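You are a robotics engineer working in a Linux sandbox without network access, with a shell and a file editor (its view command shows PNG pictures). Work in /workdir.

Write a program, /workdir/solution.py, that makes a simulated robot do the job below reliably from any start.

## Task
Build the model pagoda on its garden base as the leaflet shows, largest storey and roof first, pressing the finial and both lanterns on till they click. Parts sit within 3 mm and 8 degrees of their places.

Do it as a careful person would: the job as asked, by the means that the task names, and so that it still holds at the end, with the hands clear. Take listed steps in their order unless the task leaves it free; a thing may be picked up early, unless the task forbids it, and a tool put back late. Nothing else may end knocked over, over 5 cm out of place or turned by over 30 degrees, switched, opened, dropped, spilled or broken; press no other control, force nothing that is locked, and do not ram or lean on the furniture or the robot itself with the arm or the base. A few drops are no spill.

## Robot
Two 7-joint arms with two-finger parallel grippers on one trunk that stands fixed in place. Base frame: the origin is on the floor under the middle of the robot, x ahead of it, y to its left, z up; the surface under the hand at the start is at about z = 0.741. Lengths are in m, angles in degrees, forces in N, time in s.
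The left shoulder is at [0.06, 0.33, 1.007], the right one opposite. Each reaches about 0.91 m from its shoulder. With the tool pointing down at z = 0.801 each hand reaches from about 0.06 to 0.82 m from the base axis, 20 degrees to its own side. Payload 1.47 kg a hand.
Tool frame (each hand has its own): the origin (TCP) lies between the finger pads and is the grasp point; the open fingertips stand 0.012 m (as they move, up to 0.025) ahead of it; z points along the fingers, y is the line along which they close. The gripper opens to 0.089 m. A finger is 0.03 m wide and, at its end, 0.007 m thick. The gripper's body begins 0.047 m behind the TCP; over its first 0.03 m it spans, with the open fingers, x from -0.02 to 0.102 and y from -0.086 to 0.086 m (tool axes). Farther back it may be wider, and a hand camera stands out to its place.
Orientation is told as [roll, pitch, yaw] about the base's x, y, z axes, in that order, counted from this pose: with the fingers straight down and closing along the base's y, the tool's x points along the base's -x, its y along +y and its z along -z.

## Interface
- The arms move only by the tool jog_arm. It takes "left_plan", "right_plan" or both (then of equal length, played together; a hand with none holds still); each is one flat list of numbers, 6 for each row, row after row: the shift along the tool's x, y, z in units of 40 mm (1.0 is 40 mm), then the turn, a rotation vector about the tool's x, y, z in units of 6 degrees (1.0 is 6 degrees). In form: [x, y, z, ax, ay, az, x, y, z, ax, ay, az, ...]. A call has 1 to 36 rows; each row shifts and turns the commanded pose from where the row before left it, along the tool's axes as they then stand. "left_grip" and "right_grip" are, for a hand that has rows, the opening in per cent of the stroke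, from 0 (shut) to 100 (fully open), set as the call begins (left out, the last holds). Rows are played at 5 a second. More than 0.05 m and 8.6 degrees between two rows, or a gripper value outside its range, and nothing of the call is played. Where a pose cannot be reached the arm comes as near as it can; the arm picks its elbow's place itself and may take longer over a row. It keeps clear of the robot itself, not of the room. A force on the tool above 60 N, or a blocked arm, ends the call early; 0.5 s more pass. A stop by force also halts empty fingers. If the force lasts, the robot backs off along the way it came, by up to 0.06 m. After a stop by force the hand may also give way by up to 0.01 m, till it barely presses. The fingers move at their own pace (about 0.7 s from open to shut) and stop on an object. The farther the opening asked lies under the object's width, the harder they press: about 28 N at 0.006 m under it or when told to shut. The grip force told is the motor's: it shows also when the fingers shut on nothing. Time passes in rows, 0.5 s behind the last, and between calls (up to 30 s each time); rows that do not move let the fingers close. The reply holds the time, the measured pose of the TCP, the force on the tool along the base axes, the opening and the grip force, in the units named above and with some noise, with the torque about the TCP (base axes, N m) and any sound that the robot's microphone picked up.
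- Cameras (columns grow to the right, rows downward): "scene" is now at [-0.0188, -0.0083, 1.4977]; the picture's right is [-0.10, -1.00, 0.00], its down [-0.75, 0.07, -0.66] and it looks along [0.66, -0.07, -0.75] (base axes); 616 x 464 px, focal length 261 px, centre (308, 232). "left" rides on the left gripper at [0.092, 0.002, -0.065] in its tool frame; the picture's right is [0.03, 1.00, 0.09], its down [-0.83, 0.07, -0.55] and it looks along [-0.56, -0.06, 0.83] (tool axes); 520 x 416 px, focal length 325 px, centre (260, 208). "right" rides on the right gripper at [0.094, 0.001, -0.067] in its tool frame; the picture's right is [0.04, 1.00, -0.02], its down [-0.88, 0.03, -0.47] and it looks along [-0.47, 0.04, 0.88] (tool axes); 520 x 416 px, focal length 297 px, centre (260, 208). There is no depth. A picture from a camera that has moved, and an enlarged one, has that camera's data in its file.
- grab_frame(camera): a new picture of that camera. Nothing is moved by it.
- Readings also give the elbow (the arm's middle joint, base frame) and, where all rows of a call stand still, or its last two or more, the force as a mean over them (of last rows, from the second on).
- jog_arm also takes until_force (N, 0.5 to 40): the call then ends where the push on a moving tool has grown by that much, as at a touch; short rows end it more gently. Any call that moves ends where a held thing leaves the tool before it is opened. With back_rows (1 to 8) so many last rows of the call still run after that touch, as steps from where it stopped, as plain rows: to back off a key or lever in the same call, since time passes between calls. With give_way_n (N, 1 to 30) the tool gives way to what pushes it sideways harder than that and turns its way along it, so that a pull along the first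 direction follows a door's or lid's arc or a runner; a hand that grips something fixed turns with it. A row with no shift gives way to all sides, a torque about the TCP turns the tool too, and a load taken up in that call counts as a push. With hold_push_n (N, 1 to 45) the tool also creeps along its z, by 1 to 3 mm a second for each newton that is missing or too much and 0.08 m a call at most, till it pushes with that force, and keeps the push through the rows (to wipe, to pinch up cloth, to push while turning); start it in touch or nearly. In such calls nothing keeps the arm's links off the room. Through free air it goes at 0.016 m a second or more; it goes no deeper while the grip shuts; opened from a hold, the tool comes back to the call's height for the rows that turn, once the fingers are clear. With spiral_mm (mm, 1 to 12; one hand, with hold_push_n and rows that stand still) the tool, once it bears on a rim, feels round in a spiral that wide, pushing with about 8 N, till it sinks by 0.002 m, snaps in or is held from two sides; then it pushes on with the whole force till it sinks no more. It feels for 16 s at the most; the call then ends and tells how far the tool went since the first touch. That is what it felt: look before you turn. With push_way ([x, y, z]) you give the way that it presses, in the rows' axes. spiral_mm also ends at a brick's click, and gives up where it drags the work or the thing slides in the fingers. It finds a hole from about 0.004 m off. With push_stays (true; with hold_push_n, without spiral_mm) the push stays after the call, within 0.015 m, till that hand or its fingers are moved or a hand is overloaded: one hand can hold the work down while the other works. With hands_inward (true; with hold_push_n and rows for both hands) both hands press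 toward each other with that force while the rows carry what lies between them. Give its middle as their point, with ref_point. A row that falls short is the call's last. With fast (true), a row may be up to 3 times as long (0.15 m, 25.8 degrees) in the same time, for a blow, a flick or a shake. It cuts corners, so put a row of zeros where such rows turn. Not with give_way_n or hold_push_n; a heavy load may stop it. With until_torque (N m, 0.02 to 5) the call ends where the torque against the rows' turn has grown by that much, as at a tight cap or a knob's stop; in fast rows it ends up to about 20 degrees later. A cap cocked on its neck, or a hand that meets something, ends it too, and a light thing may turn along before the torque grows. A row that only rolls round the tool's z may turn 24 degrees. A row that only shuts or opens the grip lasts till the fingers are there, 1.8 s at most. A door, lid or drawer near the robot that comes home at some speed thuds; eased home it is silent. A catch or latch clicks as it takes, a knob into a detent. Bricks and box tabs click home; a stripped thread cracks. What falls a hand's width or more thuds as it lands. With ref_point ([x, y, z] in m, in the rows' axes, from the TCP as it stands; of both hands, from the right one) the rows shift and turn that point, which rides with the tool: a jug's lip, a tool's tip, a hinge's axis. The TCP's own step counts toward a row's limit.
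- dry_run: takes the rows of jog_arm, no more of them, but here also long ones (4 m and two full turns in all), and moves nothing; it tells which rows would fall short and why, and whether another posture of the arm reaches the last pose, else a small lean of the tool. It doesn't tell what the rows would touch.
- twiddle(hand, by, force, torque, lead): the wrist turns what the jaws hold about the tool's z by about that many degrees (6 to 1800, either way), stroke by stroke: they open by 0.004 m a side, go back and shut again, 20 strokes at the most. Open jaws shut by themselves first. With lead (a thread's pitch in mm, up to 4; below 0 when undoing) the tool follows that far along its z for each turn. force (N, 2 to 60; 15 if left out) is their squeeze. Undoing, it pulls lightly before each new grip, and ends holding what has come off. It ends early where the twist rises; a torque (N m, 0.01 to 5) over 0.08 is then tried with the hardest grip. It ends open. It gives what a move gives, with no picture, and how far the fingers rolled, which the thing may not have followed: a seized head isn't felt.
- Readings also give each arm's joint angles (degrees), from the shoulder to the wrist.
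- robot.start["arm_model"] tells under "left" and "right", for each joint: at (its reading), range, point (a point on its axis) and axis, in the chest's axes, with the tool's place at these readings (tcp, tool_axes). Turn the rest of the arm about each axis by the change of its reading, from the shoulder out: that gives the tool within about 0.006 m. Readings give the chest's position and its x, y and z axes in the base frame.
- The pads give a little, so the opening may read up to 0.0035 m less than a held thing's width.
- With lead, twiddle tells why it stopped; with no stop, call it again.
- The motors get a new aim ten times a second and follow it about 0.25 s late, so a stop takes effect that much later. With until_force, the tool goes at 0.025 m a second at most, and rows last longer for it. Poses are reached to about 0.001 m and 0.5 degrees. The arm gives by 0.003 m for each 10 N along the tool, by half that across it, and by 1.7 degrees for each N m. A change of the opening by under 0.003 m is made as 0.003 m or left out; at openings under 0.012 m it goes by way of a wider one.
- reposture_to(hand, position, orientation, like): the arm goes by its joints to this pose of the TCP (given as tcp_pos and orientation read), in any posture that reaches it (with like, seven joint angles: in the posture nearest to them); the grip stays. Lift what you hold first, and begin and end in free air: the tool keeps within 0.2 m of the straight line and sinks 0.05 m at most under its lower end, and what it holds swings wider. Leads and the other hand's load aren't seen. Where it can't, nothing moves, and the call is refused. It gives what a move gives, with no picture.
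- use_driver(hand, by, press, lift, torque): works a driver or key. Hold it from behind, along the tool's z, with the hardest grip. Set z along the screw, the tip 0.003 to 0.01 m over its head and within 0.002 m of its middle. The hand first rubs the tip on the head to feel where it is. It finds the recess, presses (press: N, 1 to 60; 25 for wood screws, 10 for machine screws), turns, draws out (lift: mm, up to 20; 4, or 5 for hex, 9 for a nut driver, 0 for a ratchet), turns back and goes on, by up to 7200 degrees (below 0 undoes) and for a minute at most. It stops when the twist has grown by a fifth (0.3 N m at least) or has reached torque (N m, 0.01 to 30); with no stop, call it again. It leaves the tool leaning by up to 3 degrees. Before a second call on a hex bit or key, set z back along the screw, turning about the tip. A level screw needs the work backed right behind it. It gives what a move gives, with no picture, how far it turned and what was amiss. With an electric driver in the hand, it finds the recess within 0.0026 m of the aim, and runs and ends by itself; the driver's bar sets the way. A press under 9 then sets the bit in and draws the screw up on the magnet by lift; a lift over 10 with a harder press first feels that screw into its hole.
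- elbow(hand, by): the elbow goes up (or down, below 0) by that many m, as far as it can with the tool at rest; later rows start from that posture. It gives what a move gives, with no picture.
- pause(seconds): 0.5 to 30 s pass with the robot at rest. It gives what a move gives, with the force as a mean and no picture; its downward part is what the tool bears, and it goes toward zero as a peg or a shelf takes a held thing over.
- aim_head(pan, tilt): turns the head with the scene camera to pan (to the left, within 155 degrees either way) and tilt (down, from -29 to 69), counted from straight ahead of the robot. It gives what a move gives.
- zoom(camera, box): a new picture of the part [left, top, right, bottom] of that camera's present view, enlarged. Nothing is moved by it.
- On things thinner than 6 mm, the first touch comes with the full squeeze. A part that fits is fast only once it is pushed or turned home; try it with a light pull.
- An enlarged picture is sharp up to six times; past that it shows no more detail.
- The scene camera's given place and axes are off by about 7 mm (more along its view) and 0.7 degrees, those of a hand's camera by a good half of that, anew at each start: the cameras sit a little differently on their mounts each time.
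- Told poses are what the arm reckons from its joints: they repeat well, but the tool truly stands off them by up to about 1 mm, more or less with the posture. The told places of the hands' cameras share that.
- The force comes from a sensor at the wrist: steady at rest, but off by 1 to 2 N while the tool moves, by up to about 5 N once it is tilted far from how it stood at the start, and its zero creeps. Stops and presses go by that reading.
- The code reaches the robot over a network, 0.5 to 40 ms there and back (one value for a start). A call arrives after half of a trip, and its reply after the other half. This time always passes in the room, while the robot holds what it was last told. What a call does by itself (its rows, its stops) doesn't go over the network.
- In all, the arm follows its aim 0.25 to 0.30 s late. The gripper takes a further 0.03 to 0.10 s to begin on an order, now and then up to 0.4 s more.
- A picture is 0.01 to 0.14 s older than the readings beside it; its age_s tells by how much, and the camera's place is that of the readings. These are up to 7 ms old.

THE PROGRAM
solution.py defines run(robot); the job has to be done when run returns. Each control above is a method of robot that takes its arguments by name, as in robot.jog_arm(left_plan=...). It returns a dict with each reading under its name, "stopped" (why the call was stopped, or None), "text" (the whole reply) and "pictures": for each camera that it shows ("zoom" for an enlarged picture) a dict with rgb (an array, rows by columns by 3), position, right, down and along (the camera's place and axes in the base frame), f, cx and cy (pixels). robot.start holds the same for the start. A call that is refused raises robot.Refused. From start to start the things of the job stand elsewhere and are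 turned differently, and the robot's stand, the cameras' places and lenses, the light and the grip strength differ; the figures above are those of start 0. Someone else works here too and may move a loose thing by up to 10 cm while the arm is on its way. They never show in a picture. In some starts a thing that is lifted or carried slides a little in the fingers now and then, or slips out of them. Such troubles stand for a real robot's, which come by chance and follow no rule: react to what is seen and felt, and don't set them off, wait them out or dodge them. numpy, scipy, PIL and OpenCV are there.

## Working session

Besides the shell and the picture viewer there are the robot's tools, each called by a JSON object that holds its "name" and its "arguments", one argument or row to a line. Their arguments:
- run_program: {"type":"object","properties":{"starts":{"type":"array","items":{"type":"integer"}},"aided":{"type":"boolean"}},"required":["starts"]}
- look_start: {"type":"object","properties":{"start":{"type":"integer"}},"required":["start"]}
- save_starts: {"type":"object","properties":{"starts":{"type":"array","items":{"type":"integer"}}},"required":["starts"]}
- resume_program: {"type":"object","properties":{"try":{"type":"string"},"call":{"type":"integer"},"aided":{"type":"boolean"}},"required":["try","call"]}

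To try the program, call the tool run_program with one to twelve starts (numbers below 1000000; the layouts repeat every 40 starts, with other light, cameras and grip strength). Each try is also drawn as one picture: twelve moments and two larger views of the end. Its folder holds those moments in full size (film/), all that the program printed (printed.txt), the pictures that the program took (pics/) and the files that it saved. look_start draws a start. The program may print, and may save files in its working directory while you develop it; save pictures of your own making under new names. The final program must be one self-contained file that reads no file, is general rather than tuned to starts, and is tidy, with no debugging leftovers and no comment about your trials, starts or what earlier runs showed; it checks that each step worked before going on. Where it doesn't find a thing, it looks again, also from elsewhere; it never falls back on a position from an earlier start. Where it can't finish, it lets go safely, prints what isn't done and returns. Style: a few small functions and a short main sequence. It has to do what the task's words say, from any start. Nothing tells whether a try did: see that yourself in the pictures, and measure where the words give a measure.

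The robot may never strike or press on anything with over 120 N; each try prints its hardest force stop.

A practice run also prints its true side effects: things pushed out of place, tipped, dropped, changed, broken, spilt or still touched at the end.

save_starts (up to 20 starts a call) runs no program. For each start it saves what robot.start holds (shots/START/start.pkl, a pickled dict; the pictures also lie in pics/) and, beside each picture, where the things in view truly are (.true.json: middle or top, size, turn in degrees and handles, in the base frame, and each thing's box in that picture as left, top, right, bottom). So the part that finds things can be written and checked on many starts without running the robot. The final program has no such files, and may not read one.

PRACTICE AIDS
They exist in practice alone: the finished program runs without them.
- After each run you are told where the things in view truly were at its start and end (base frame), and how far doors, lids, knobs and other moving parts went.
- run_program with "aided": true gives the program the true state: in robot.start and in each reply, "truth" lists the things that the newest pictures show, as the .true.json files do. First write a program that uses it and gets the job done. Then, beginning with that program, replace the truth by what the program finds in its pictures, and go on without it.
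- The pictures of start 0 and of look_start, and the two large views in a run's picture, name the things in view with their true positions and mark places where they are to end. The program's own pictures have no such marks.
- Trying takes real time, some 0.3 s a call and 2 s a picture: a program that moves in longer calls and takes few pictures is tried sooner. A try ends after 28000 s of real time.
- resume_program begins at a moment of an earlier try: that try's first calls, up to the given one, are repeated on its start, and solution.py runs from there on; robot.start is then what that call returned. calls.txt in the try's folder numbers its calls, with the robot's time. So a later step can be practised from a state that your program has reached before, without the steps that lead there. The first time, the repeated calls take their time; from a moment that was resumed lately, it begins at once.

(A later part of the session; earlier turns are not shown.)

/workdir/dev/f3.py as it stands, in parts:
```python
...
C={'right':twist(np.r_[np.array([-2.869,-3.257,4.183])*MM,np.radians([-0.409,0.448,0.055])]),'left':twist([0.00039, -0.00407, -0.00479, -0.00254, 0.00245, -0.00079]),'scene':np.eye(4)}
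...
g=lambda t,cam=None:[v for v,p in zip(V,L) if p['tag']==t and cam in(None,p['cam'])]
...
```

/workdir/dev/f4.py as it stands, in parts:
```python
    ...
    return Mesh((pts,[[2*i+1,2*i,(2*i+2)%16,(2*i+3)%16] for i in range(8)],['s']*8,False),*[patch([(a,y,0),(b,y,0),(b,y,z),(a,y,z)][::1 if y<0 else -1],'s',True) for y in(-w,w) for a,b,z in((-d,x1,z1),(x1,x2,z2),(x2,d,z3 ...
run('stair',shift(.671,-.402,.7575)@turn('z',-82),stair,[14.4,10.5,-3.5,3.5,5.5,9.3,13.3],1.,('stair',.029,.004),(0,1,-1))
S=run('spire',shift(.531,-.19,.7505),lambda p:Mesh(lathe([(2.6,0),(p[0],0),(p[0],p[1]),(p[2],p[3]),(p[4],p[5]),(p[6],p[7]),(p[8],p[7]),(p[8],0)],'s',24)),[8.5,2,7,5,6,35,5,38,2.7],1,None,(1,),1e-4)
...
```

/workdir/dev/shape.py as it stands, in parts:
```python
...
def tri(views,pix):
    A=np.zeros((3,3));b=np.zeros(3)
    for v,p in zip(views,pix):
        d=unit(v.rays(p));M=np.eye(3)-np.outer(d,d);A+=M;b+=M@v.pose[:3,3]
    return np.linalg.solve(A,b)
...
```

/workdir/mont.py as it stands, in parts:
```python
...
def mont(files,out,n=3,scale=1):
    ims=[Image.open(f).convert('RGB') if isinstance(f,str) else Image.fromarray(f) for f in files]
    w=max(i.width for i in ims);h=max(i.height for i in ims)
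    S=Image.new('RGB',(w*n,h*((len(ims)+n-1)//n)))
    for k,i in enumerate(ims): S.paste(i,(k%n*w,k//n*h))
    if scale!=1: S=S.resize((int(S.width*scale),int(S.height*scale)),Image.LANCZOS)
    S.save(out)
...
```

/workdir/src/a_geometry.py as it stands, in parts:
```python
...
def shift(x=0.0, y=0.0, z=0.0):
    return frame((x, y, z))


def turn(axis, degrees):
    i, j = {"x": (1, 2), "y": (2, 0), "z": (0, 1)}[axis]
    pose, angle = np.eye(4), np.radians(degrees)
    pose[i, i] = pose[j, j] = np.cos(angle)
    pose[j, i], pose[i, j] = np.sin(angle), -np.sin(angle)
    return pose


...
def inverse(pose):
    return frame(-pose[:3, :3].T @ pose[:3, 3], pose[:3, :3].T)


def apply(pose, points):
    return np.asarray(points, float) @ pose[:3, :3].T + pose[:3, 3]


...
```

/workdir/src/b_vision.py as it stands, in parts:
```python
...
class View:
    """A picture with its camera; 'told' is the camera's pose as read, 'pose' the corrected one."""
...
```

View /workdir/pics/m.png

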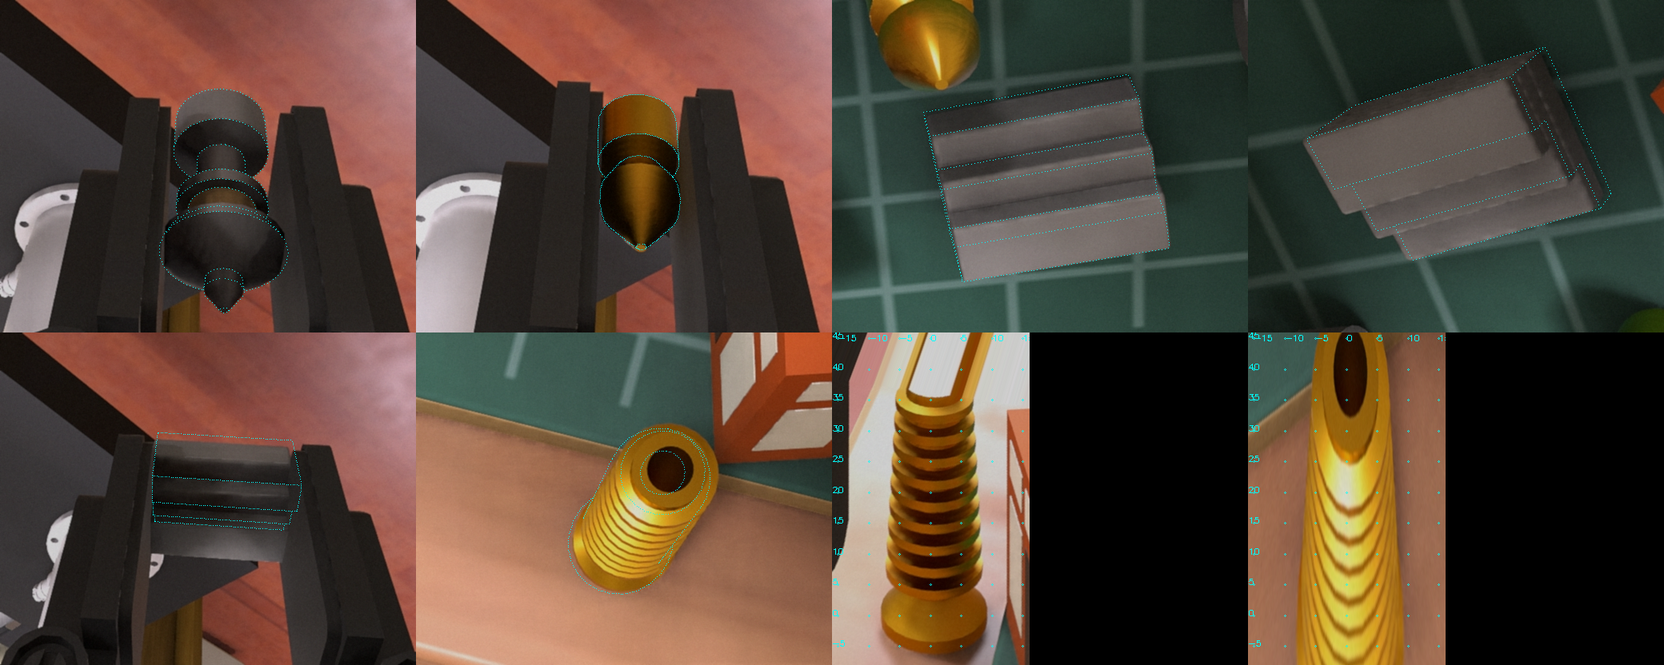

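View /workdir/pics/m2.png

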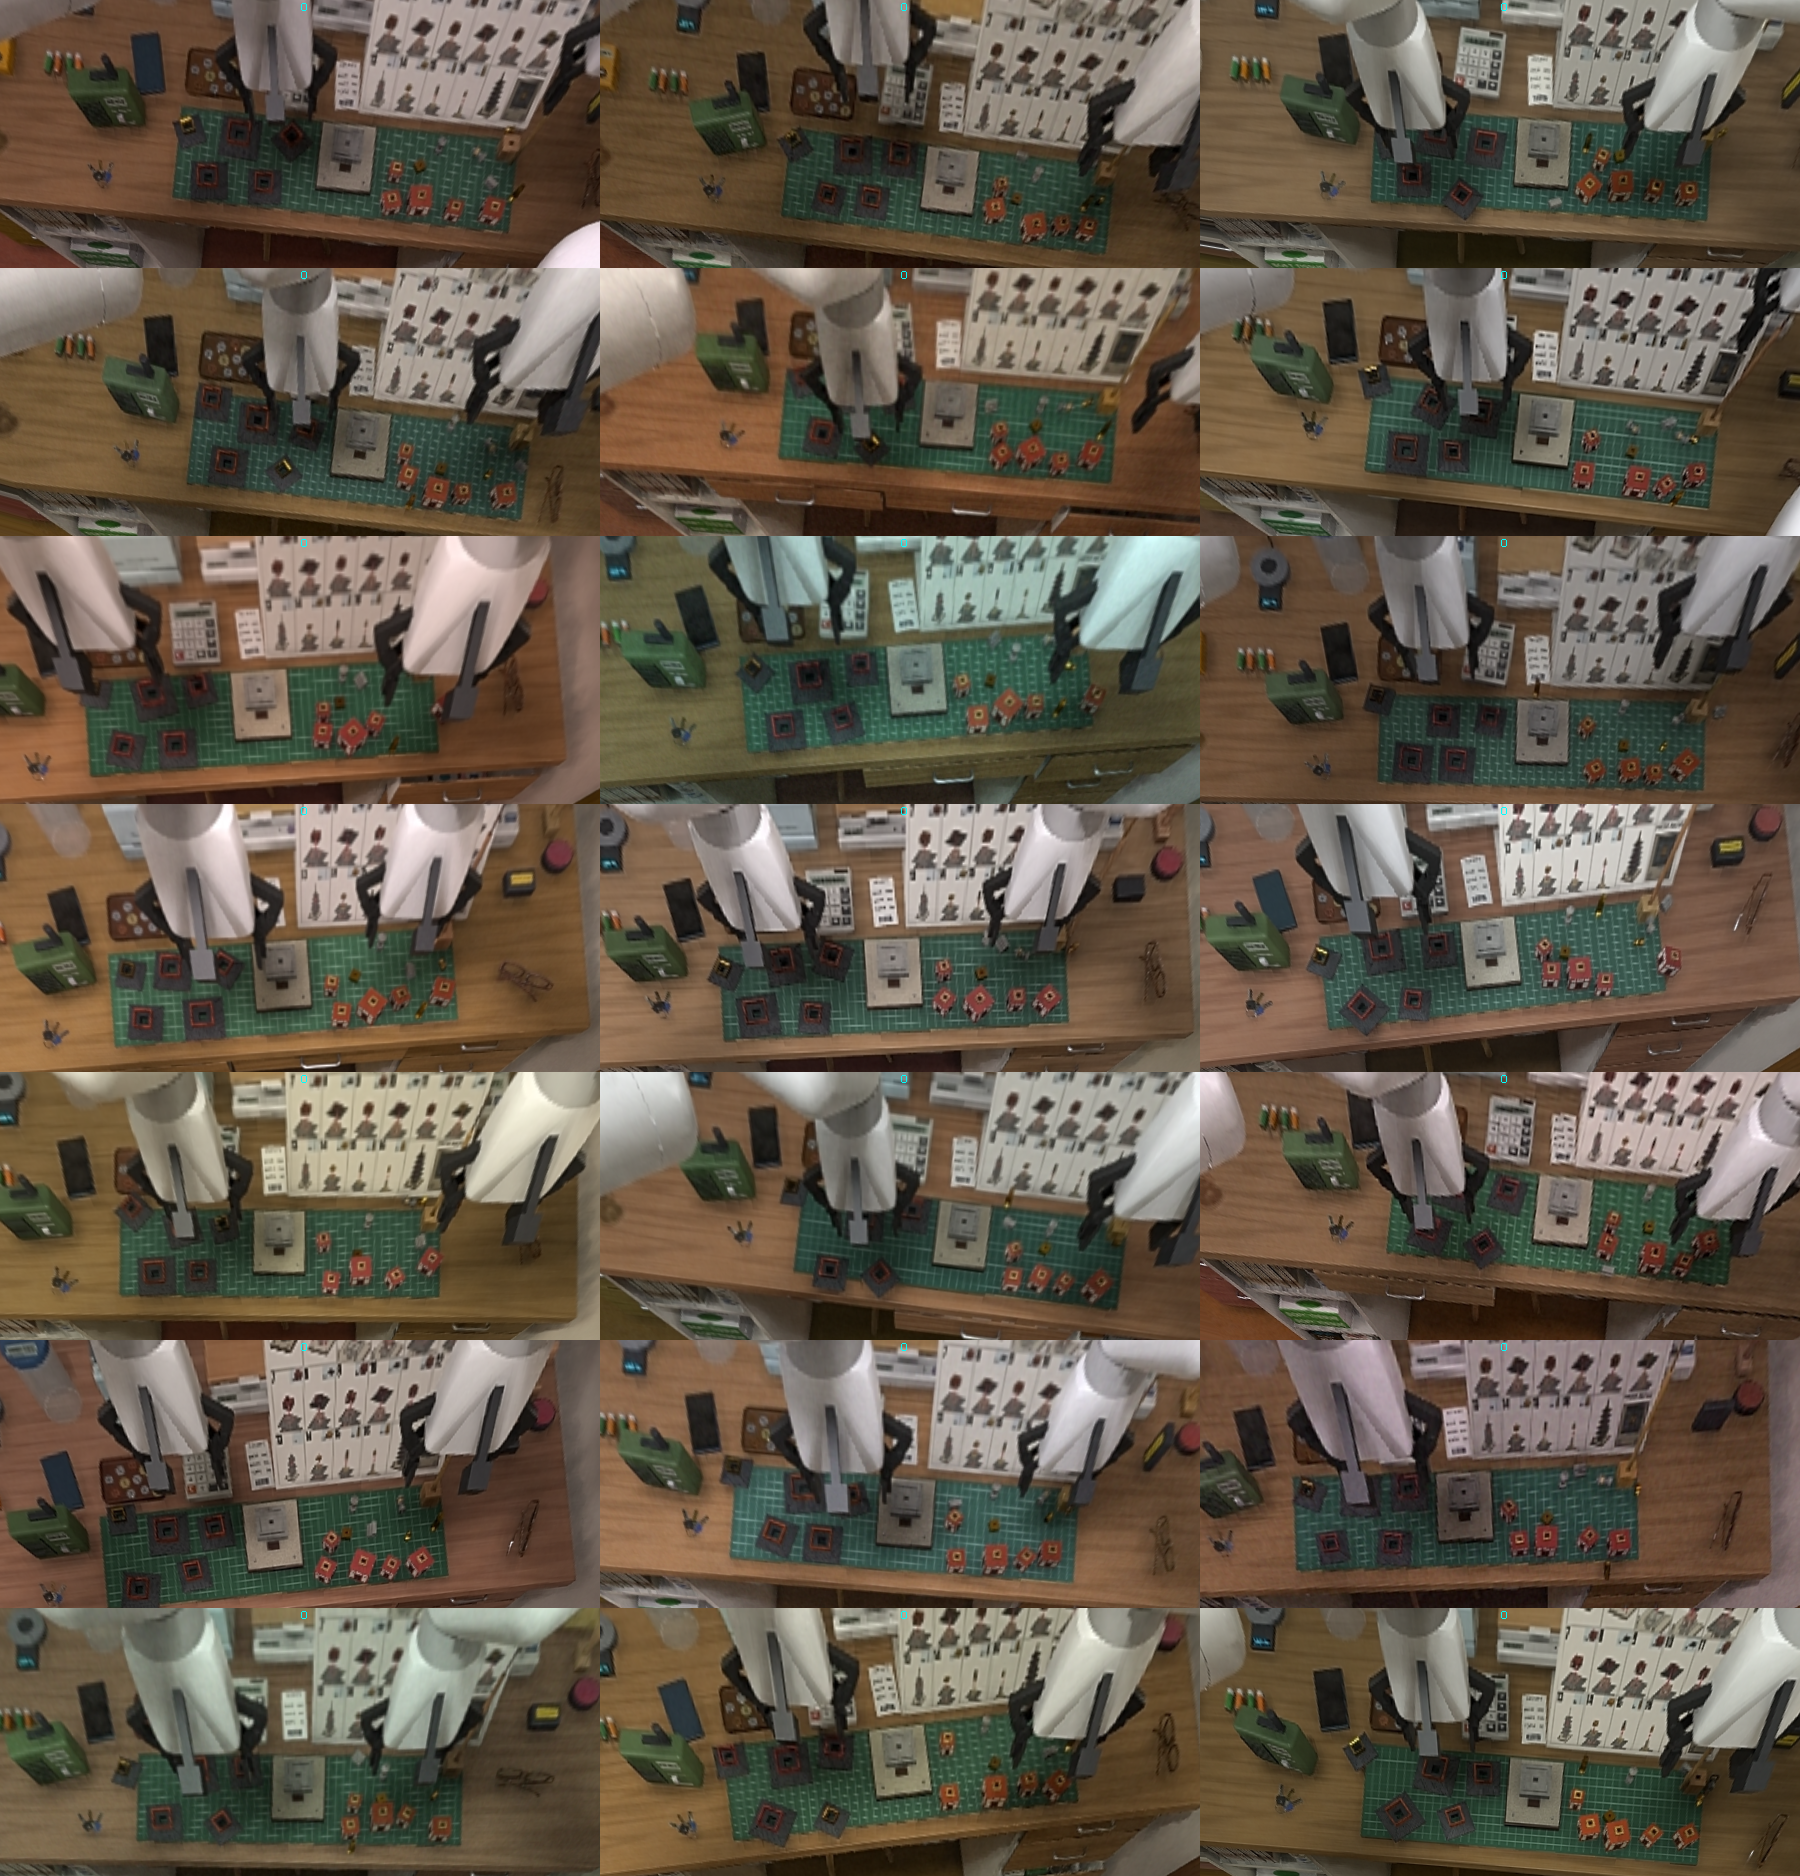

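```bash
cd /workdir/dev; sed -i "s/\[14.4,10.5,-3.5,3.5,5.5,9.3,13.3\]/[14.4,10.5,-5.2,0.2,6,9.7,13.3]/; /^run('lant'/d; /^run('finial'/d; /^run('block'/d" f4.py; python3 f4.py 2>&1 | grep stair -B1
cat > f5.py <<'E'
from f3 import *
L8=pickle.load(open('../runs/008_start10/log.pkl','rb'))
W=[View(p,p['cam'],C[p['cam']]) for p in L8 if p['tag'] in('wide','scene')]
S=[W[0],g('grip')[0],W[9],W[5]]
if len(sys.argv)<2: mont([v.rgb for v in S],'../pics/m.png',2,1.2)
P0=shift(.6913,-.0249,.7571)@turn('z',2.2)
def T(*a): print(apply(inverse(P0),tri([S[int(u/1.2//616+2*(v/1.2//464))] for u,v in a],[(u/1.2%616,v/1.2%464) for u,v in a]))*1000)
for a in sys.argv[1:]: T(*eval(a))
E
python3 f5.py
```

```text
median px [0.4, 0.52, 0.66, 0.76, 0.45, 1.83, 2.04, 0.24, 0.14, 0.19, 0.21]
stair [-0.056 -1.337 -1.111] [14.4, 10.64, -5.19, 0.09, 5.65, 9.45, 13.25]
```

View /workdir/pics/m.png

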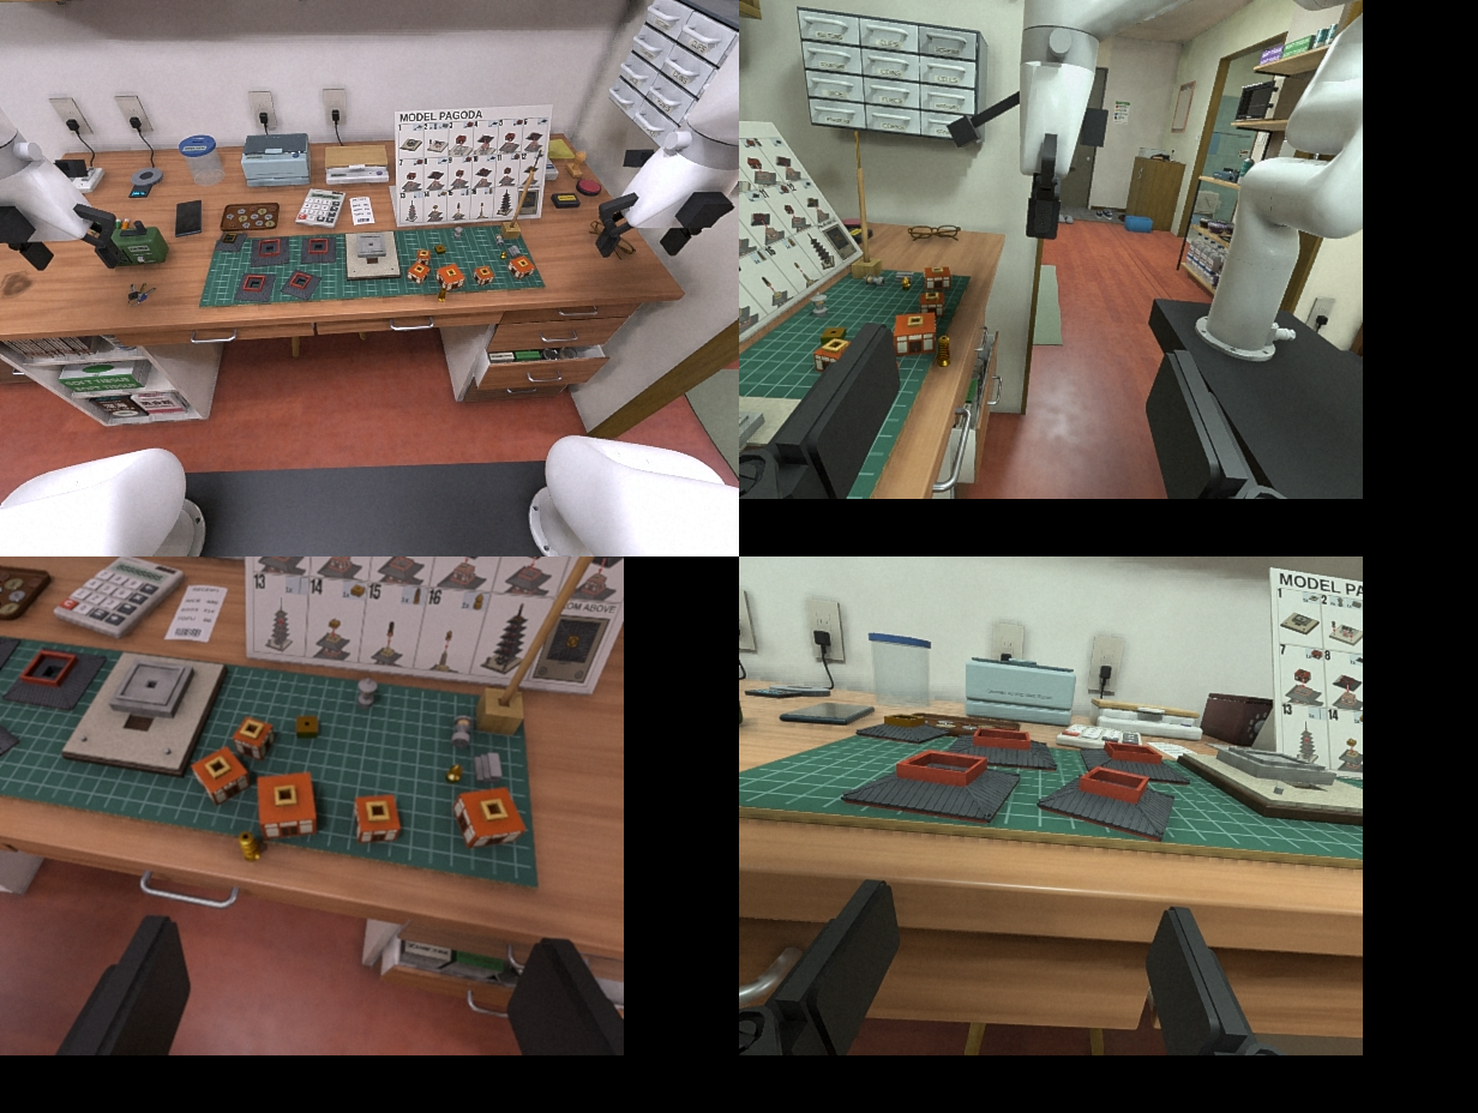

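```bash
cd /workdir && ls . src dev runs && cat src/a_geometry.py && cat src/b_vision.py && cat src/c_kinematics.py
```

```text
.:
dev
mont.py
pics
runs
shots
solution.py
src
start0
tab.py
tab2.py

dev:
e1.py
e2.py
e3.py
e4.py
env.py
f1.py
f2.py
f3.py
f4.py
f5.py
k1.py
shape.py
xlib.py

runs:
003_start1
004_start10
006_start10
007_start10
008_start10
009_start10

src:
a_geometry.py
b_vision.py
c_kinematics.py
import itertools
from dataclasses import dataclass

import cv2
import numpy as np
from scipy.spatial.transform import Rotation

MM = 0.001
UP = np.array([0.0, 0.0, 1.0])
HANDS = ("left", "right")


class Trouble(Exception):
    """A step did not work."""


# ---------------------------------------------------------------- poses (4 x 4 matrices)

def unit(v):
    v = np.asarray(v, float)
    return v / np.maximum(np.linalg.norm(v, axis=-1, keepdims=True), 1e-12)


def frame(position=(0, 0, 0), axes=np.eye(3)):
    pose = np.eye(4)
    pose[:3, :3], pose[:3, 3] = axes, position
    return pose


def shift(x=0.0, y=0.0, z=0.0):
    return frame((x, y, z))


def turn(axis, degrees):
    i, j = {"x": (1, 2), "y": (2, 0), "z": (0, 1)}[axis]
    pose, angle = np.eye(4), np.radians(degrees)
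    pose[i, i] = pose[j, j] = np.cos(angle)
    pose[j, i], pose[i, j] = np.sin(angle), -np.sin(angle)
    return pose


def twist(v):
    """The pose given by a shift and a rotation vector."""
    return frame(v[:3], Rotation.from_rotvec(v[3:6]).as_matrix())


def untwist(pose):
    return np.r_[pose[:3, 3], Rotation.from_matrix(pose[:3, :3]).as_rotvec()]


def inverse(pose):
    return frame(-pose[:3, :3].T @ pose[:3, 3], pose[:3, :3].T)


def apply(pose, points):
    return np.asarray(points, float) @ pose[:3, :3].T + pose[:3, 3]


def blend(a, b, share):
    return a @ twist(untwist(inverse(a) @ b) * share)


def apart(a, b):
    """Distance and angle between two poses."""
    v = untwist(inverse(a) @ b)
    return np.linalg.norm(v[:3]), np.degrees(np.linalg.norm(v[3:]))


def angle(a, b):
    return np.degrees(np.arccos(np.clip(unit(a) @ unit(b), -1, 1)))


def bearing(v):
    return np.degrees(np.arctan2(v[1], v[0]))


def wrap(degrees, period=360.0):
    return (degrees + period / 2) % period - period / 2


# ---------------------------------------------------------------- meshes

class Mesh:
    """Coloured quadrilaterals with the edges between them; 'plain' faces only hide things."""

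    def __init__(self, *pieces):
        points, faces, self.colours, lined = [], [], [], []
        for piece_points, piece_faces, colours, plain in pieces:
            faces += [[i + len(points) for i in face] for face in piece_faces]
            points += list(piece_points)
            self.colours += colours
            lined += [not plain] * len(piece_faces)
        self.points, self.faces = np.array(points, float) * MM, np.array(faces)
        self.colours = np.array(self.colours)
        corners = self.points[self.faces]
        self.normals = unit(np.cross(corners[:, 2] - corners[:, 0], corners[:, 3] - corners[:, 1]))
        shared = {}
        for k in np.flatnonzero(lined):
            for i, j in zip(faces[k], np.roll(faces[k], 1)):
                if np.abs(self.points[i] - self.points[j]).max() > 1e-7:
                    shared.setdefault((min(i, j), max(i, j)), []).append(k)
        self.edges = np.array(list(shared)).reshape(-1, 2).astype(int)
        self.sides = np.array([(k[0], k[-1]) for k in shared.values()]).reshape(-1, 2).astype(int)
        a, b = self.sides.T
        self.border = a == b
        self.sharp = ((self.normals[a] * self.normals[b]).sum(1) < 0.8) | (self.colours[a] != self.colours[b])
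        self.low, self.high = self.points.min(0), self.points.max(0)


def lathe(profile, colours, sides=4, at=(0, 0), stretch=0.0):
    """Sweeps (radius, height) pairs round a square or a circle; stretch lengthens it along x."""
    phase = (np.arange(sides) + 0.5) * 2 * np.pi / sides
    ring = np.c_[np.cos(phase), np.sin(phase)] * (2 ** 0.5 if sides == 4 else 1.002)
    points = [(at[0] + r * x + stretch * np.sign(x), at[1] + r * y, z) for r, z in profile for x, y in ring]
    faces = [[k * sides + i, k * sides + (i + 1) % sides, (k + 1) * sides + (i + 1) % sides, (k + 1) * sides + i]
             for k in range(len(profile) - 1) for i in range(sides)]
    return points, faces, list(np.repeat(np.broadcast_to(colours, len(profile) - 1), sides)), False


def patch(corners, colour, plain=False):
    return corners, [[0, 1, 2, 3]], [colour], plain
# ---------------------------------------------------------------- pictures and edge fitting

class View:
    """A picture with its camera; 'told' is the camera's pose as read, 'pose' the corrected one."""

    def __init__(self, picture, camera, correction=np.eye(4)):
        self.camera, self.rgb = camera, np.asarray(picture["rgb"])
        axes = np.c_[picture["right"], picture["down"], picture["along"]]
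        self.told = frame(picture["position"], Rotation.from_matrix(axes).as_matrix())
        self.pose = self.told @ correction
        self.f, self.centre = picture["f"], np.array([picture["cx"], picture["cy"]]) - 0.5
        self.size = np.array(self.rgb.shape[1::-1])
        self.tones = cv2.GaussianBlur(np.sqrt(self.rgb.astype(np.float32) + 12) * 20, (0, 0), 0.8)
        self.covers = []

    def project(self, points):
        p = apply(inverse(self.pose), points)
        return self.centre + self.f * p[..., :2] / np.maximum(p[..., 2:], 1e-3)

    def rays(self, pixels):
        d = (np.asarray(pixels, float) - self.centre) / self.f
        return np.concatenate([d, np.ones_like(d[..., :1])], -1) @ self.pose[:3, :3].T

    def on_level(self, pixels, height):
        d = self.rays(pixels)
        return self.pose[:3, 3] + d * (height - self.pose[2, 3]) / np.minimum(d[..., 2:], -1e-3)

    def inside(self, pixels, margin=3):
        return ((pixels >= margin) & (pixels <= self.size - 1 - margin)).all(-1)

    def pixel_size(self, point):
        return apply(inverse(self.pose), point)[2] / self.f


def sample(image, pixels):
    flat = np.asarray(pixels, np.float32).reshape(len(pixels), -1, 2)
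    values = cv2.remap(image, flat, None, cv2.INTER_LINEAR, borderMode=cv2.BORDER_REPLICATE)
    return values.reshape(np.shape(pixels)[:-1] + image.shape[2:])


def first_hit(quads, rays):
    """Depth and index of the nearest quadrilateral that each ray meets from its front (camera frame, z = 1)."""
    depth, index = np.full(len(rays), np.inf), np.full(len(rays), -1)
    normals = np.cross(quads[:, 2] - quads[:, 0], quads[:, 3] - quads[:, 1])
    offsets = (normals * quads.mean(1)).sum(1)
    flat = quads[..., :2] / np.maximum(quads[..., 2:], 1e-3)
    near = np.flatnonzero((offsets < 0) & (quads[..., 2].max(1) > 0.01)
                          & (flat.max(1) >= rays[:, :2].min(0, initial=9)).all(1)
                          & (flat.min(1) <= rays[:, :2].max(0, initial=-9)).all(1))
    if len(near):
        walls = np.cross(quads[near], np.roll(quads[near], -1, 1))
        within = np.logical_and.reduce([rays @ walls[:, k].T <= 1e-15 for k in range(4)])
        ray, face = np.nonzero(within)
        face = near[face]
        hits = offsets[face] / np.minimum((normals[face] * rays[ray]).sum(1), -1e-15)
        order = np.argsort(-hits)
        depth[ray[order]], index[ray[order]] = hits[order], face[order]
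    return depth, index


def seen_from(view, points, quads, slack):
    """Which of the points (base frame) no quadrilateral hides."""
    to_camera = inverse(view.pose)
    p = apply(to_camera, points)
    return first_hit(apply(to_camera, quads), p / np.maximum(p[:, 2:], 1e-3))[0] > p[:, 2] - slack


def outline(view, mesh, pose, scale, covers=None, count=500):
    """Points along the edges that the view shows of a mesh, as edge numbers and shares of their length."""
    eye = apply(inverse(pose), view.pose[:3, 3]) / scale
    facing = (mesh.normals * unit(eye - mesh.points[mesh.faces[:, 0]])).sum(1)
    a, b = (facing > 0)[mesh.sides.T]
    edges = np.flatnonzero((a != b) | (mesh.sharp & a) | mesh.border)
    points = apply(pose, mesh.points * scale)
    ends = view.project(points)[mesh.edges[edges]]
    run = np.r_[0, np.cumsum(np.minimum(np.linalg.norm(ends[:, 1] - ends[:, 0], axis=1), 2000) + 1e-9)]
    stops = np.arange(0.7, run[-1], max(2.0, run[-1] / count))
    k = np.searchsorted(run, stops) - 1
    edges, shares = edges[k], (stops - run[k]) / (run[k + 1] - run[k])
    spots = on_edges(mesh, points, edges, shares)[0]
    keep = view.inside(view.project(spots))
    keep[keep] = seen_from(view, spots[keep], points[mesh.faces], 0.4 * MM)
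    if covers is not None and len(covers):
        keep[keep] = seen_from(view, spots[keep], covers, 1.5 * MM)
    return edges[keep], shares[keep]


def on_edges(mesh, points, edges, shares):
    a, b = points[mesh.edges[edges].T]
    return a + (b - a) * shares[:, None], unit(b - a)


def across(view, points, tangents):
    """Pixels of edge points, and the directions across the edges in the picture."""
    pixels = view.project(points)
    along = unit(view.project(points + tangents * 1e-4) - pixels)
    return pixels, along[:, ::-1] * (1, -1)


def edge_offsets(view, pixels, normals, reach):
    """How far along each normal the likeliest edge lies (pixels), and how clear it is (0 to 1)."""
    steps = np.arange(-int(reach) - 3, int(reach) + 4)
    sideways = normals[:, ::-1] * (1, -1)
    grid = (pixels[:, None, None] + steps[:, None, None] * normals[:, None, None]
            + np.array([-3, -1.5, 0, 1.5, 3])[:, None] * sideways[:, None, None])
    tones = sample(view.tones, grid)
    slope = np.linalg.norm((tones[:, 2:] - tones[:, :-2]).mean(2), axis=2) / 2
    skew = np.linalg.norm(tones[:, 1:-1, 3] - tones[:, 1:-1, 1], axis=2) / 3
    before, here, after = slope[:, :-2], slope[:, 1:-1], slope[:, 2:]
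    clear = here ** 2 / (here ** 2 + 9 + 6 * skew[:, 1:-1] ** 2) * ((here >= before) & (here > after))
    places = steps[2:-2] + np.clip(0.5 * (after - before) / np.maximum(2 * here - before - after, 1e-6), -1, 1)
    best = (clear * here ** 0.25 * np.exp(-(places / reach) ** 2)).argmax(1)
    rows = np.arange(len(pixels))
    return places[rows, best], clear[rows, best]
# ---------------------------------------------------------------- arm kinematics

def attitude(heading, tilt=0.0):
    """Tool axes with the camera's side toward the heading and the fingers leaning that way from straight down."""
    return turn("z", heading) @ turn("y", -tilt) @ turn("x", 180)


class Kinematics:
    """Forward and inverse kinematics of one arm, for many postures at a time (degrees)."""

    def __init__(self, model, chest):
        self.axes = unit(np.array(model["axis"]) @ chest[:3, :3].T)
        self.points = apply(chest, model["point"])
        self.tool = chest @ frame(model["tcp"], Rotation.from_matrix(np.array(model["tool_axes"]).T).as_matrix())
        self.points, self.axes, self.tool = (v[0] for v in self.chain(-np.array([model["at"]])))
        self.sense = np.sign(self.axes[0, 2])
        self.low = np.maximum(np.array(model["range"])[:, 0] + 6, [-110, -70, -75, 38, -100, -75, -180])
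        self.high = np.minimum(np.array(model["range"])[:, 1] - 6, [110, 110, 75, 168, 100, 125, 180])

    def chain(self, joints):
        """Places and axes of the joints, and the tool's pose."""
        pose, points, axes = np.tile(np.eye(4), (len(joints), 1, 1)), [], []
        for axis, point, angles in zip(self.axes, self.points, np.radians(joints).T):
            points.append(pose[:, :3, :3] @ point + pose[:, :3, 3])
            axes.append(pose[:, :3, :3] @ axis)
            step = np.tile(np.eye(4), (len(joints), 1, 1))
            step[:, :3, :3] = Rotation.from_rotvec(angles[:, None] * axis).as_matrix()
            step[:, :3, 3] = point - step[:, :3, :3] @ point
            pose = pose @ step
        return np.stack(points, 1), np.stack(axes, 1), pose @ self.tool

    def easy_posture(self, poses):
        """A posture with the elbow up and the wrist untwisted that roughly suits each pose."""
        reach = poses[:, :3, 3] - 0.25 * poses[:, :3, 2] - self.points[0]
        outward = np.degrees(np.arctan2(reach[:, 1], reach[:, 0]))
        heading = np.degrees(np.arctan2(poses[:, 0, 1], -poses[:, 1, 1]))
        lean = np.degrees(np.arctan2((poses[:, :2, 2] * unit(reach[:, :2])).sum(1), -poses[:, 2, 2]))
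        joints = np.tile([0.0, 25, 0, 90, 0, 65, 0], (len(poses), 1))
        joints[:, 0], joints[:, 6] = self.sense * outward, self.sense * wrap(outward - heading)
        joints[:, 5] -= lean
        return joints

    def solve(self, poses, seeds=None):
        """Postures that reach the poses, and whether each does."""
        poses = np.array(poses)
        wished = self.easy_posture(poses) if seeds is None else np.array(np.broadcast_to(seeds, (len(poses), 7)))
        joints, stiffness = np.clip(wished, self.low, self.high), np.array([0.5, 0, 1, 0, 0.6, 0, 0])
        for pull in [3e-3] * 10 + [3e-4] * 6 + [0] * 8:
            points, axes, tool = self.chain(joints)
            turns = Rotation.from_matrix(poses[:, :3, :3] @ tool[:, :3, :3].transpose(0, 2, 1)).as_rotvec()
            miss = np.c_[poses[:, :3, 3] - tool[:, :3, 3], 0.3 * turns]
            jacobian = np.concatenate([np.cross(axes, tool[:, None, :3, 3] - points), 0.3 * axes], 2)
            normal = jacobian @ jacobian.transpose(0, 2, 1) + np.diag(pull * stiffness + pull / 3 + 2e-5)
            drive = jacobian @ miss[..., None] + (pull * stiffness * np.radians(wished - joints))[..., None]
            step = np.degrees(np.linalg.solve(normal, drive)[..., 0])
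            joints = np.clip(joints + step / np.maximum(1, np.abs(step).max(1, keepdims=True) / 25),
                             self.low, self.high)
        return joints, np.linalg.norm(miss, axis=1) < 0.5 * MM
```

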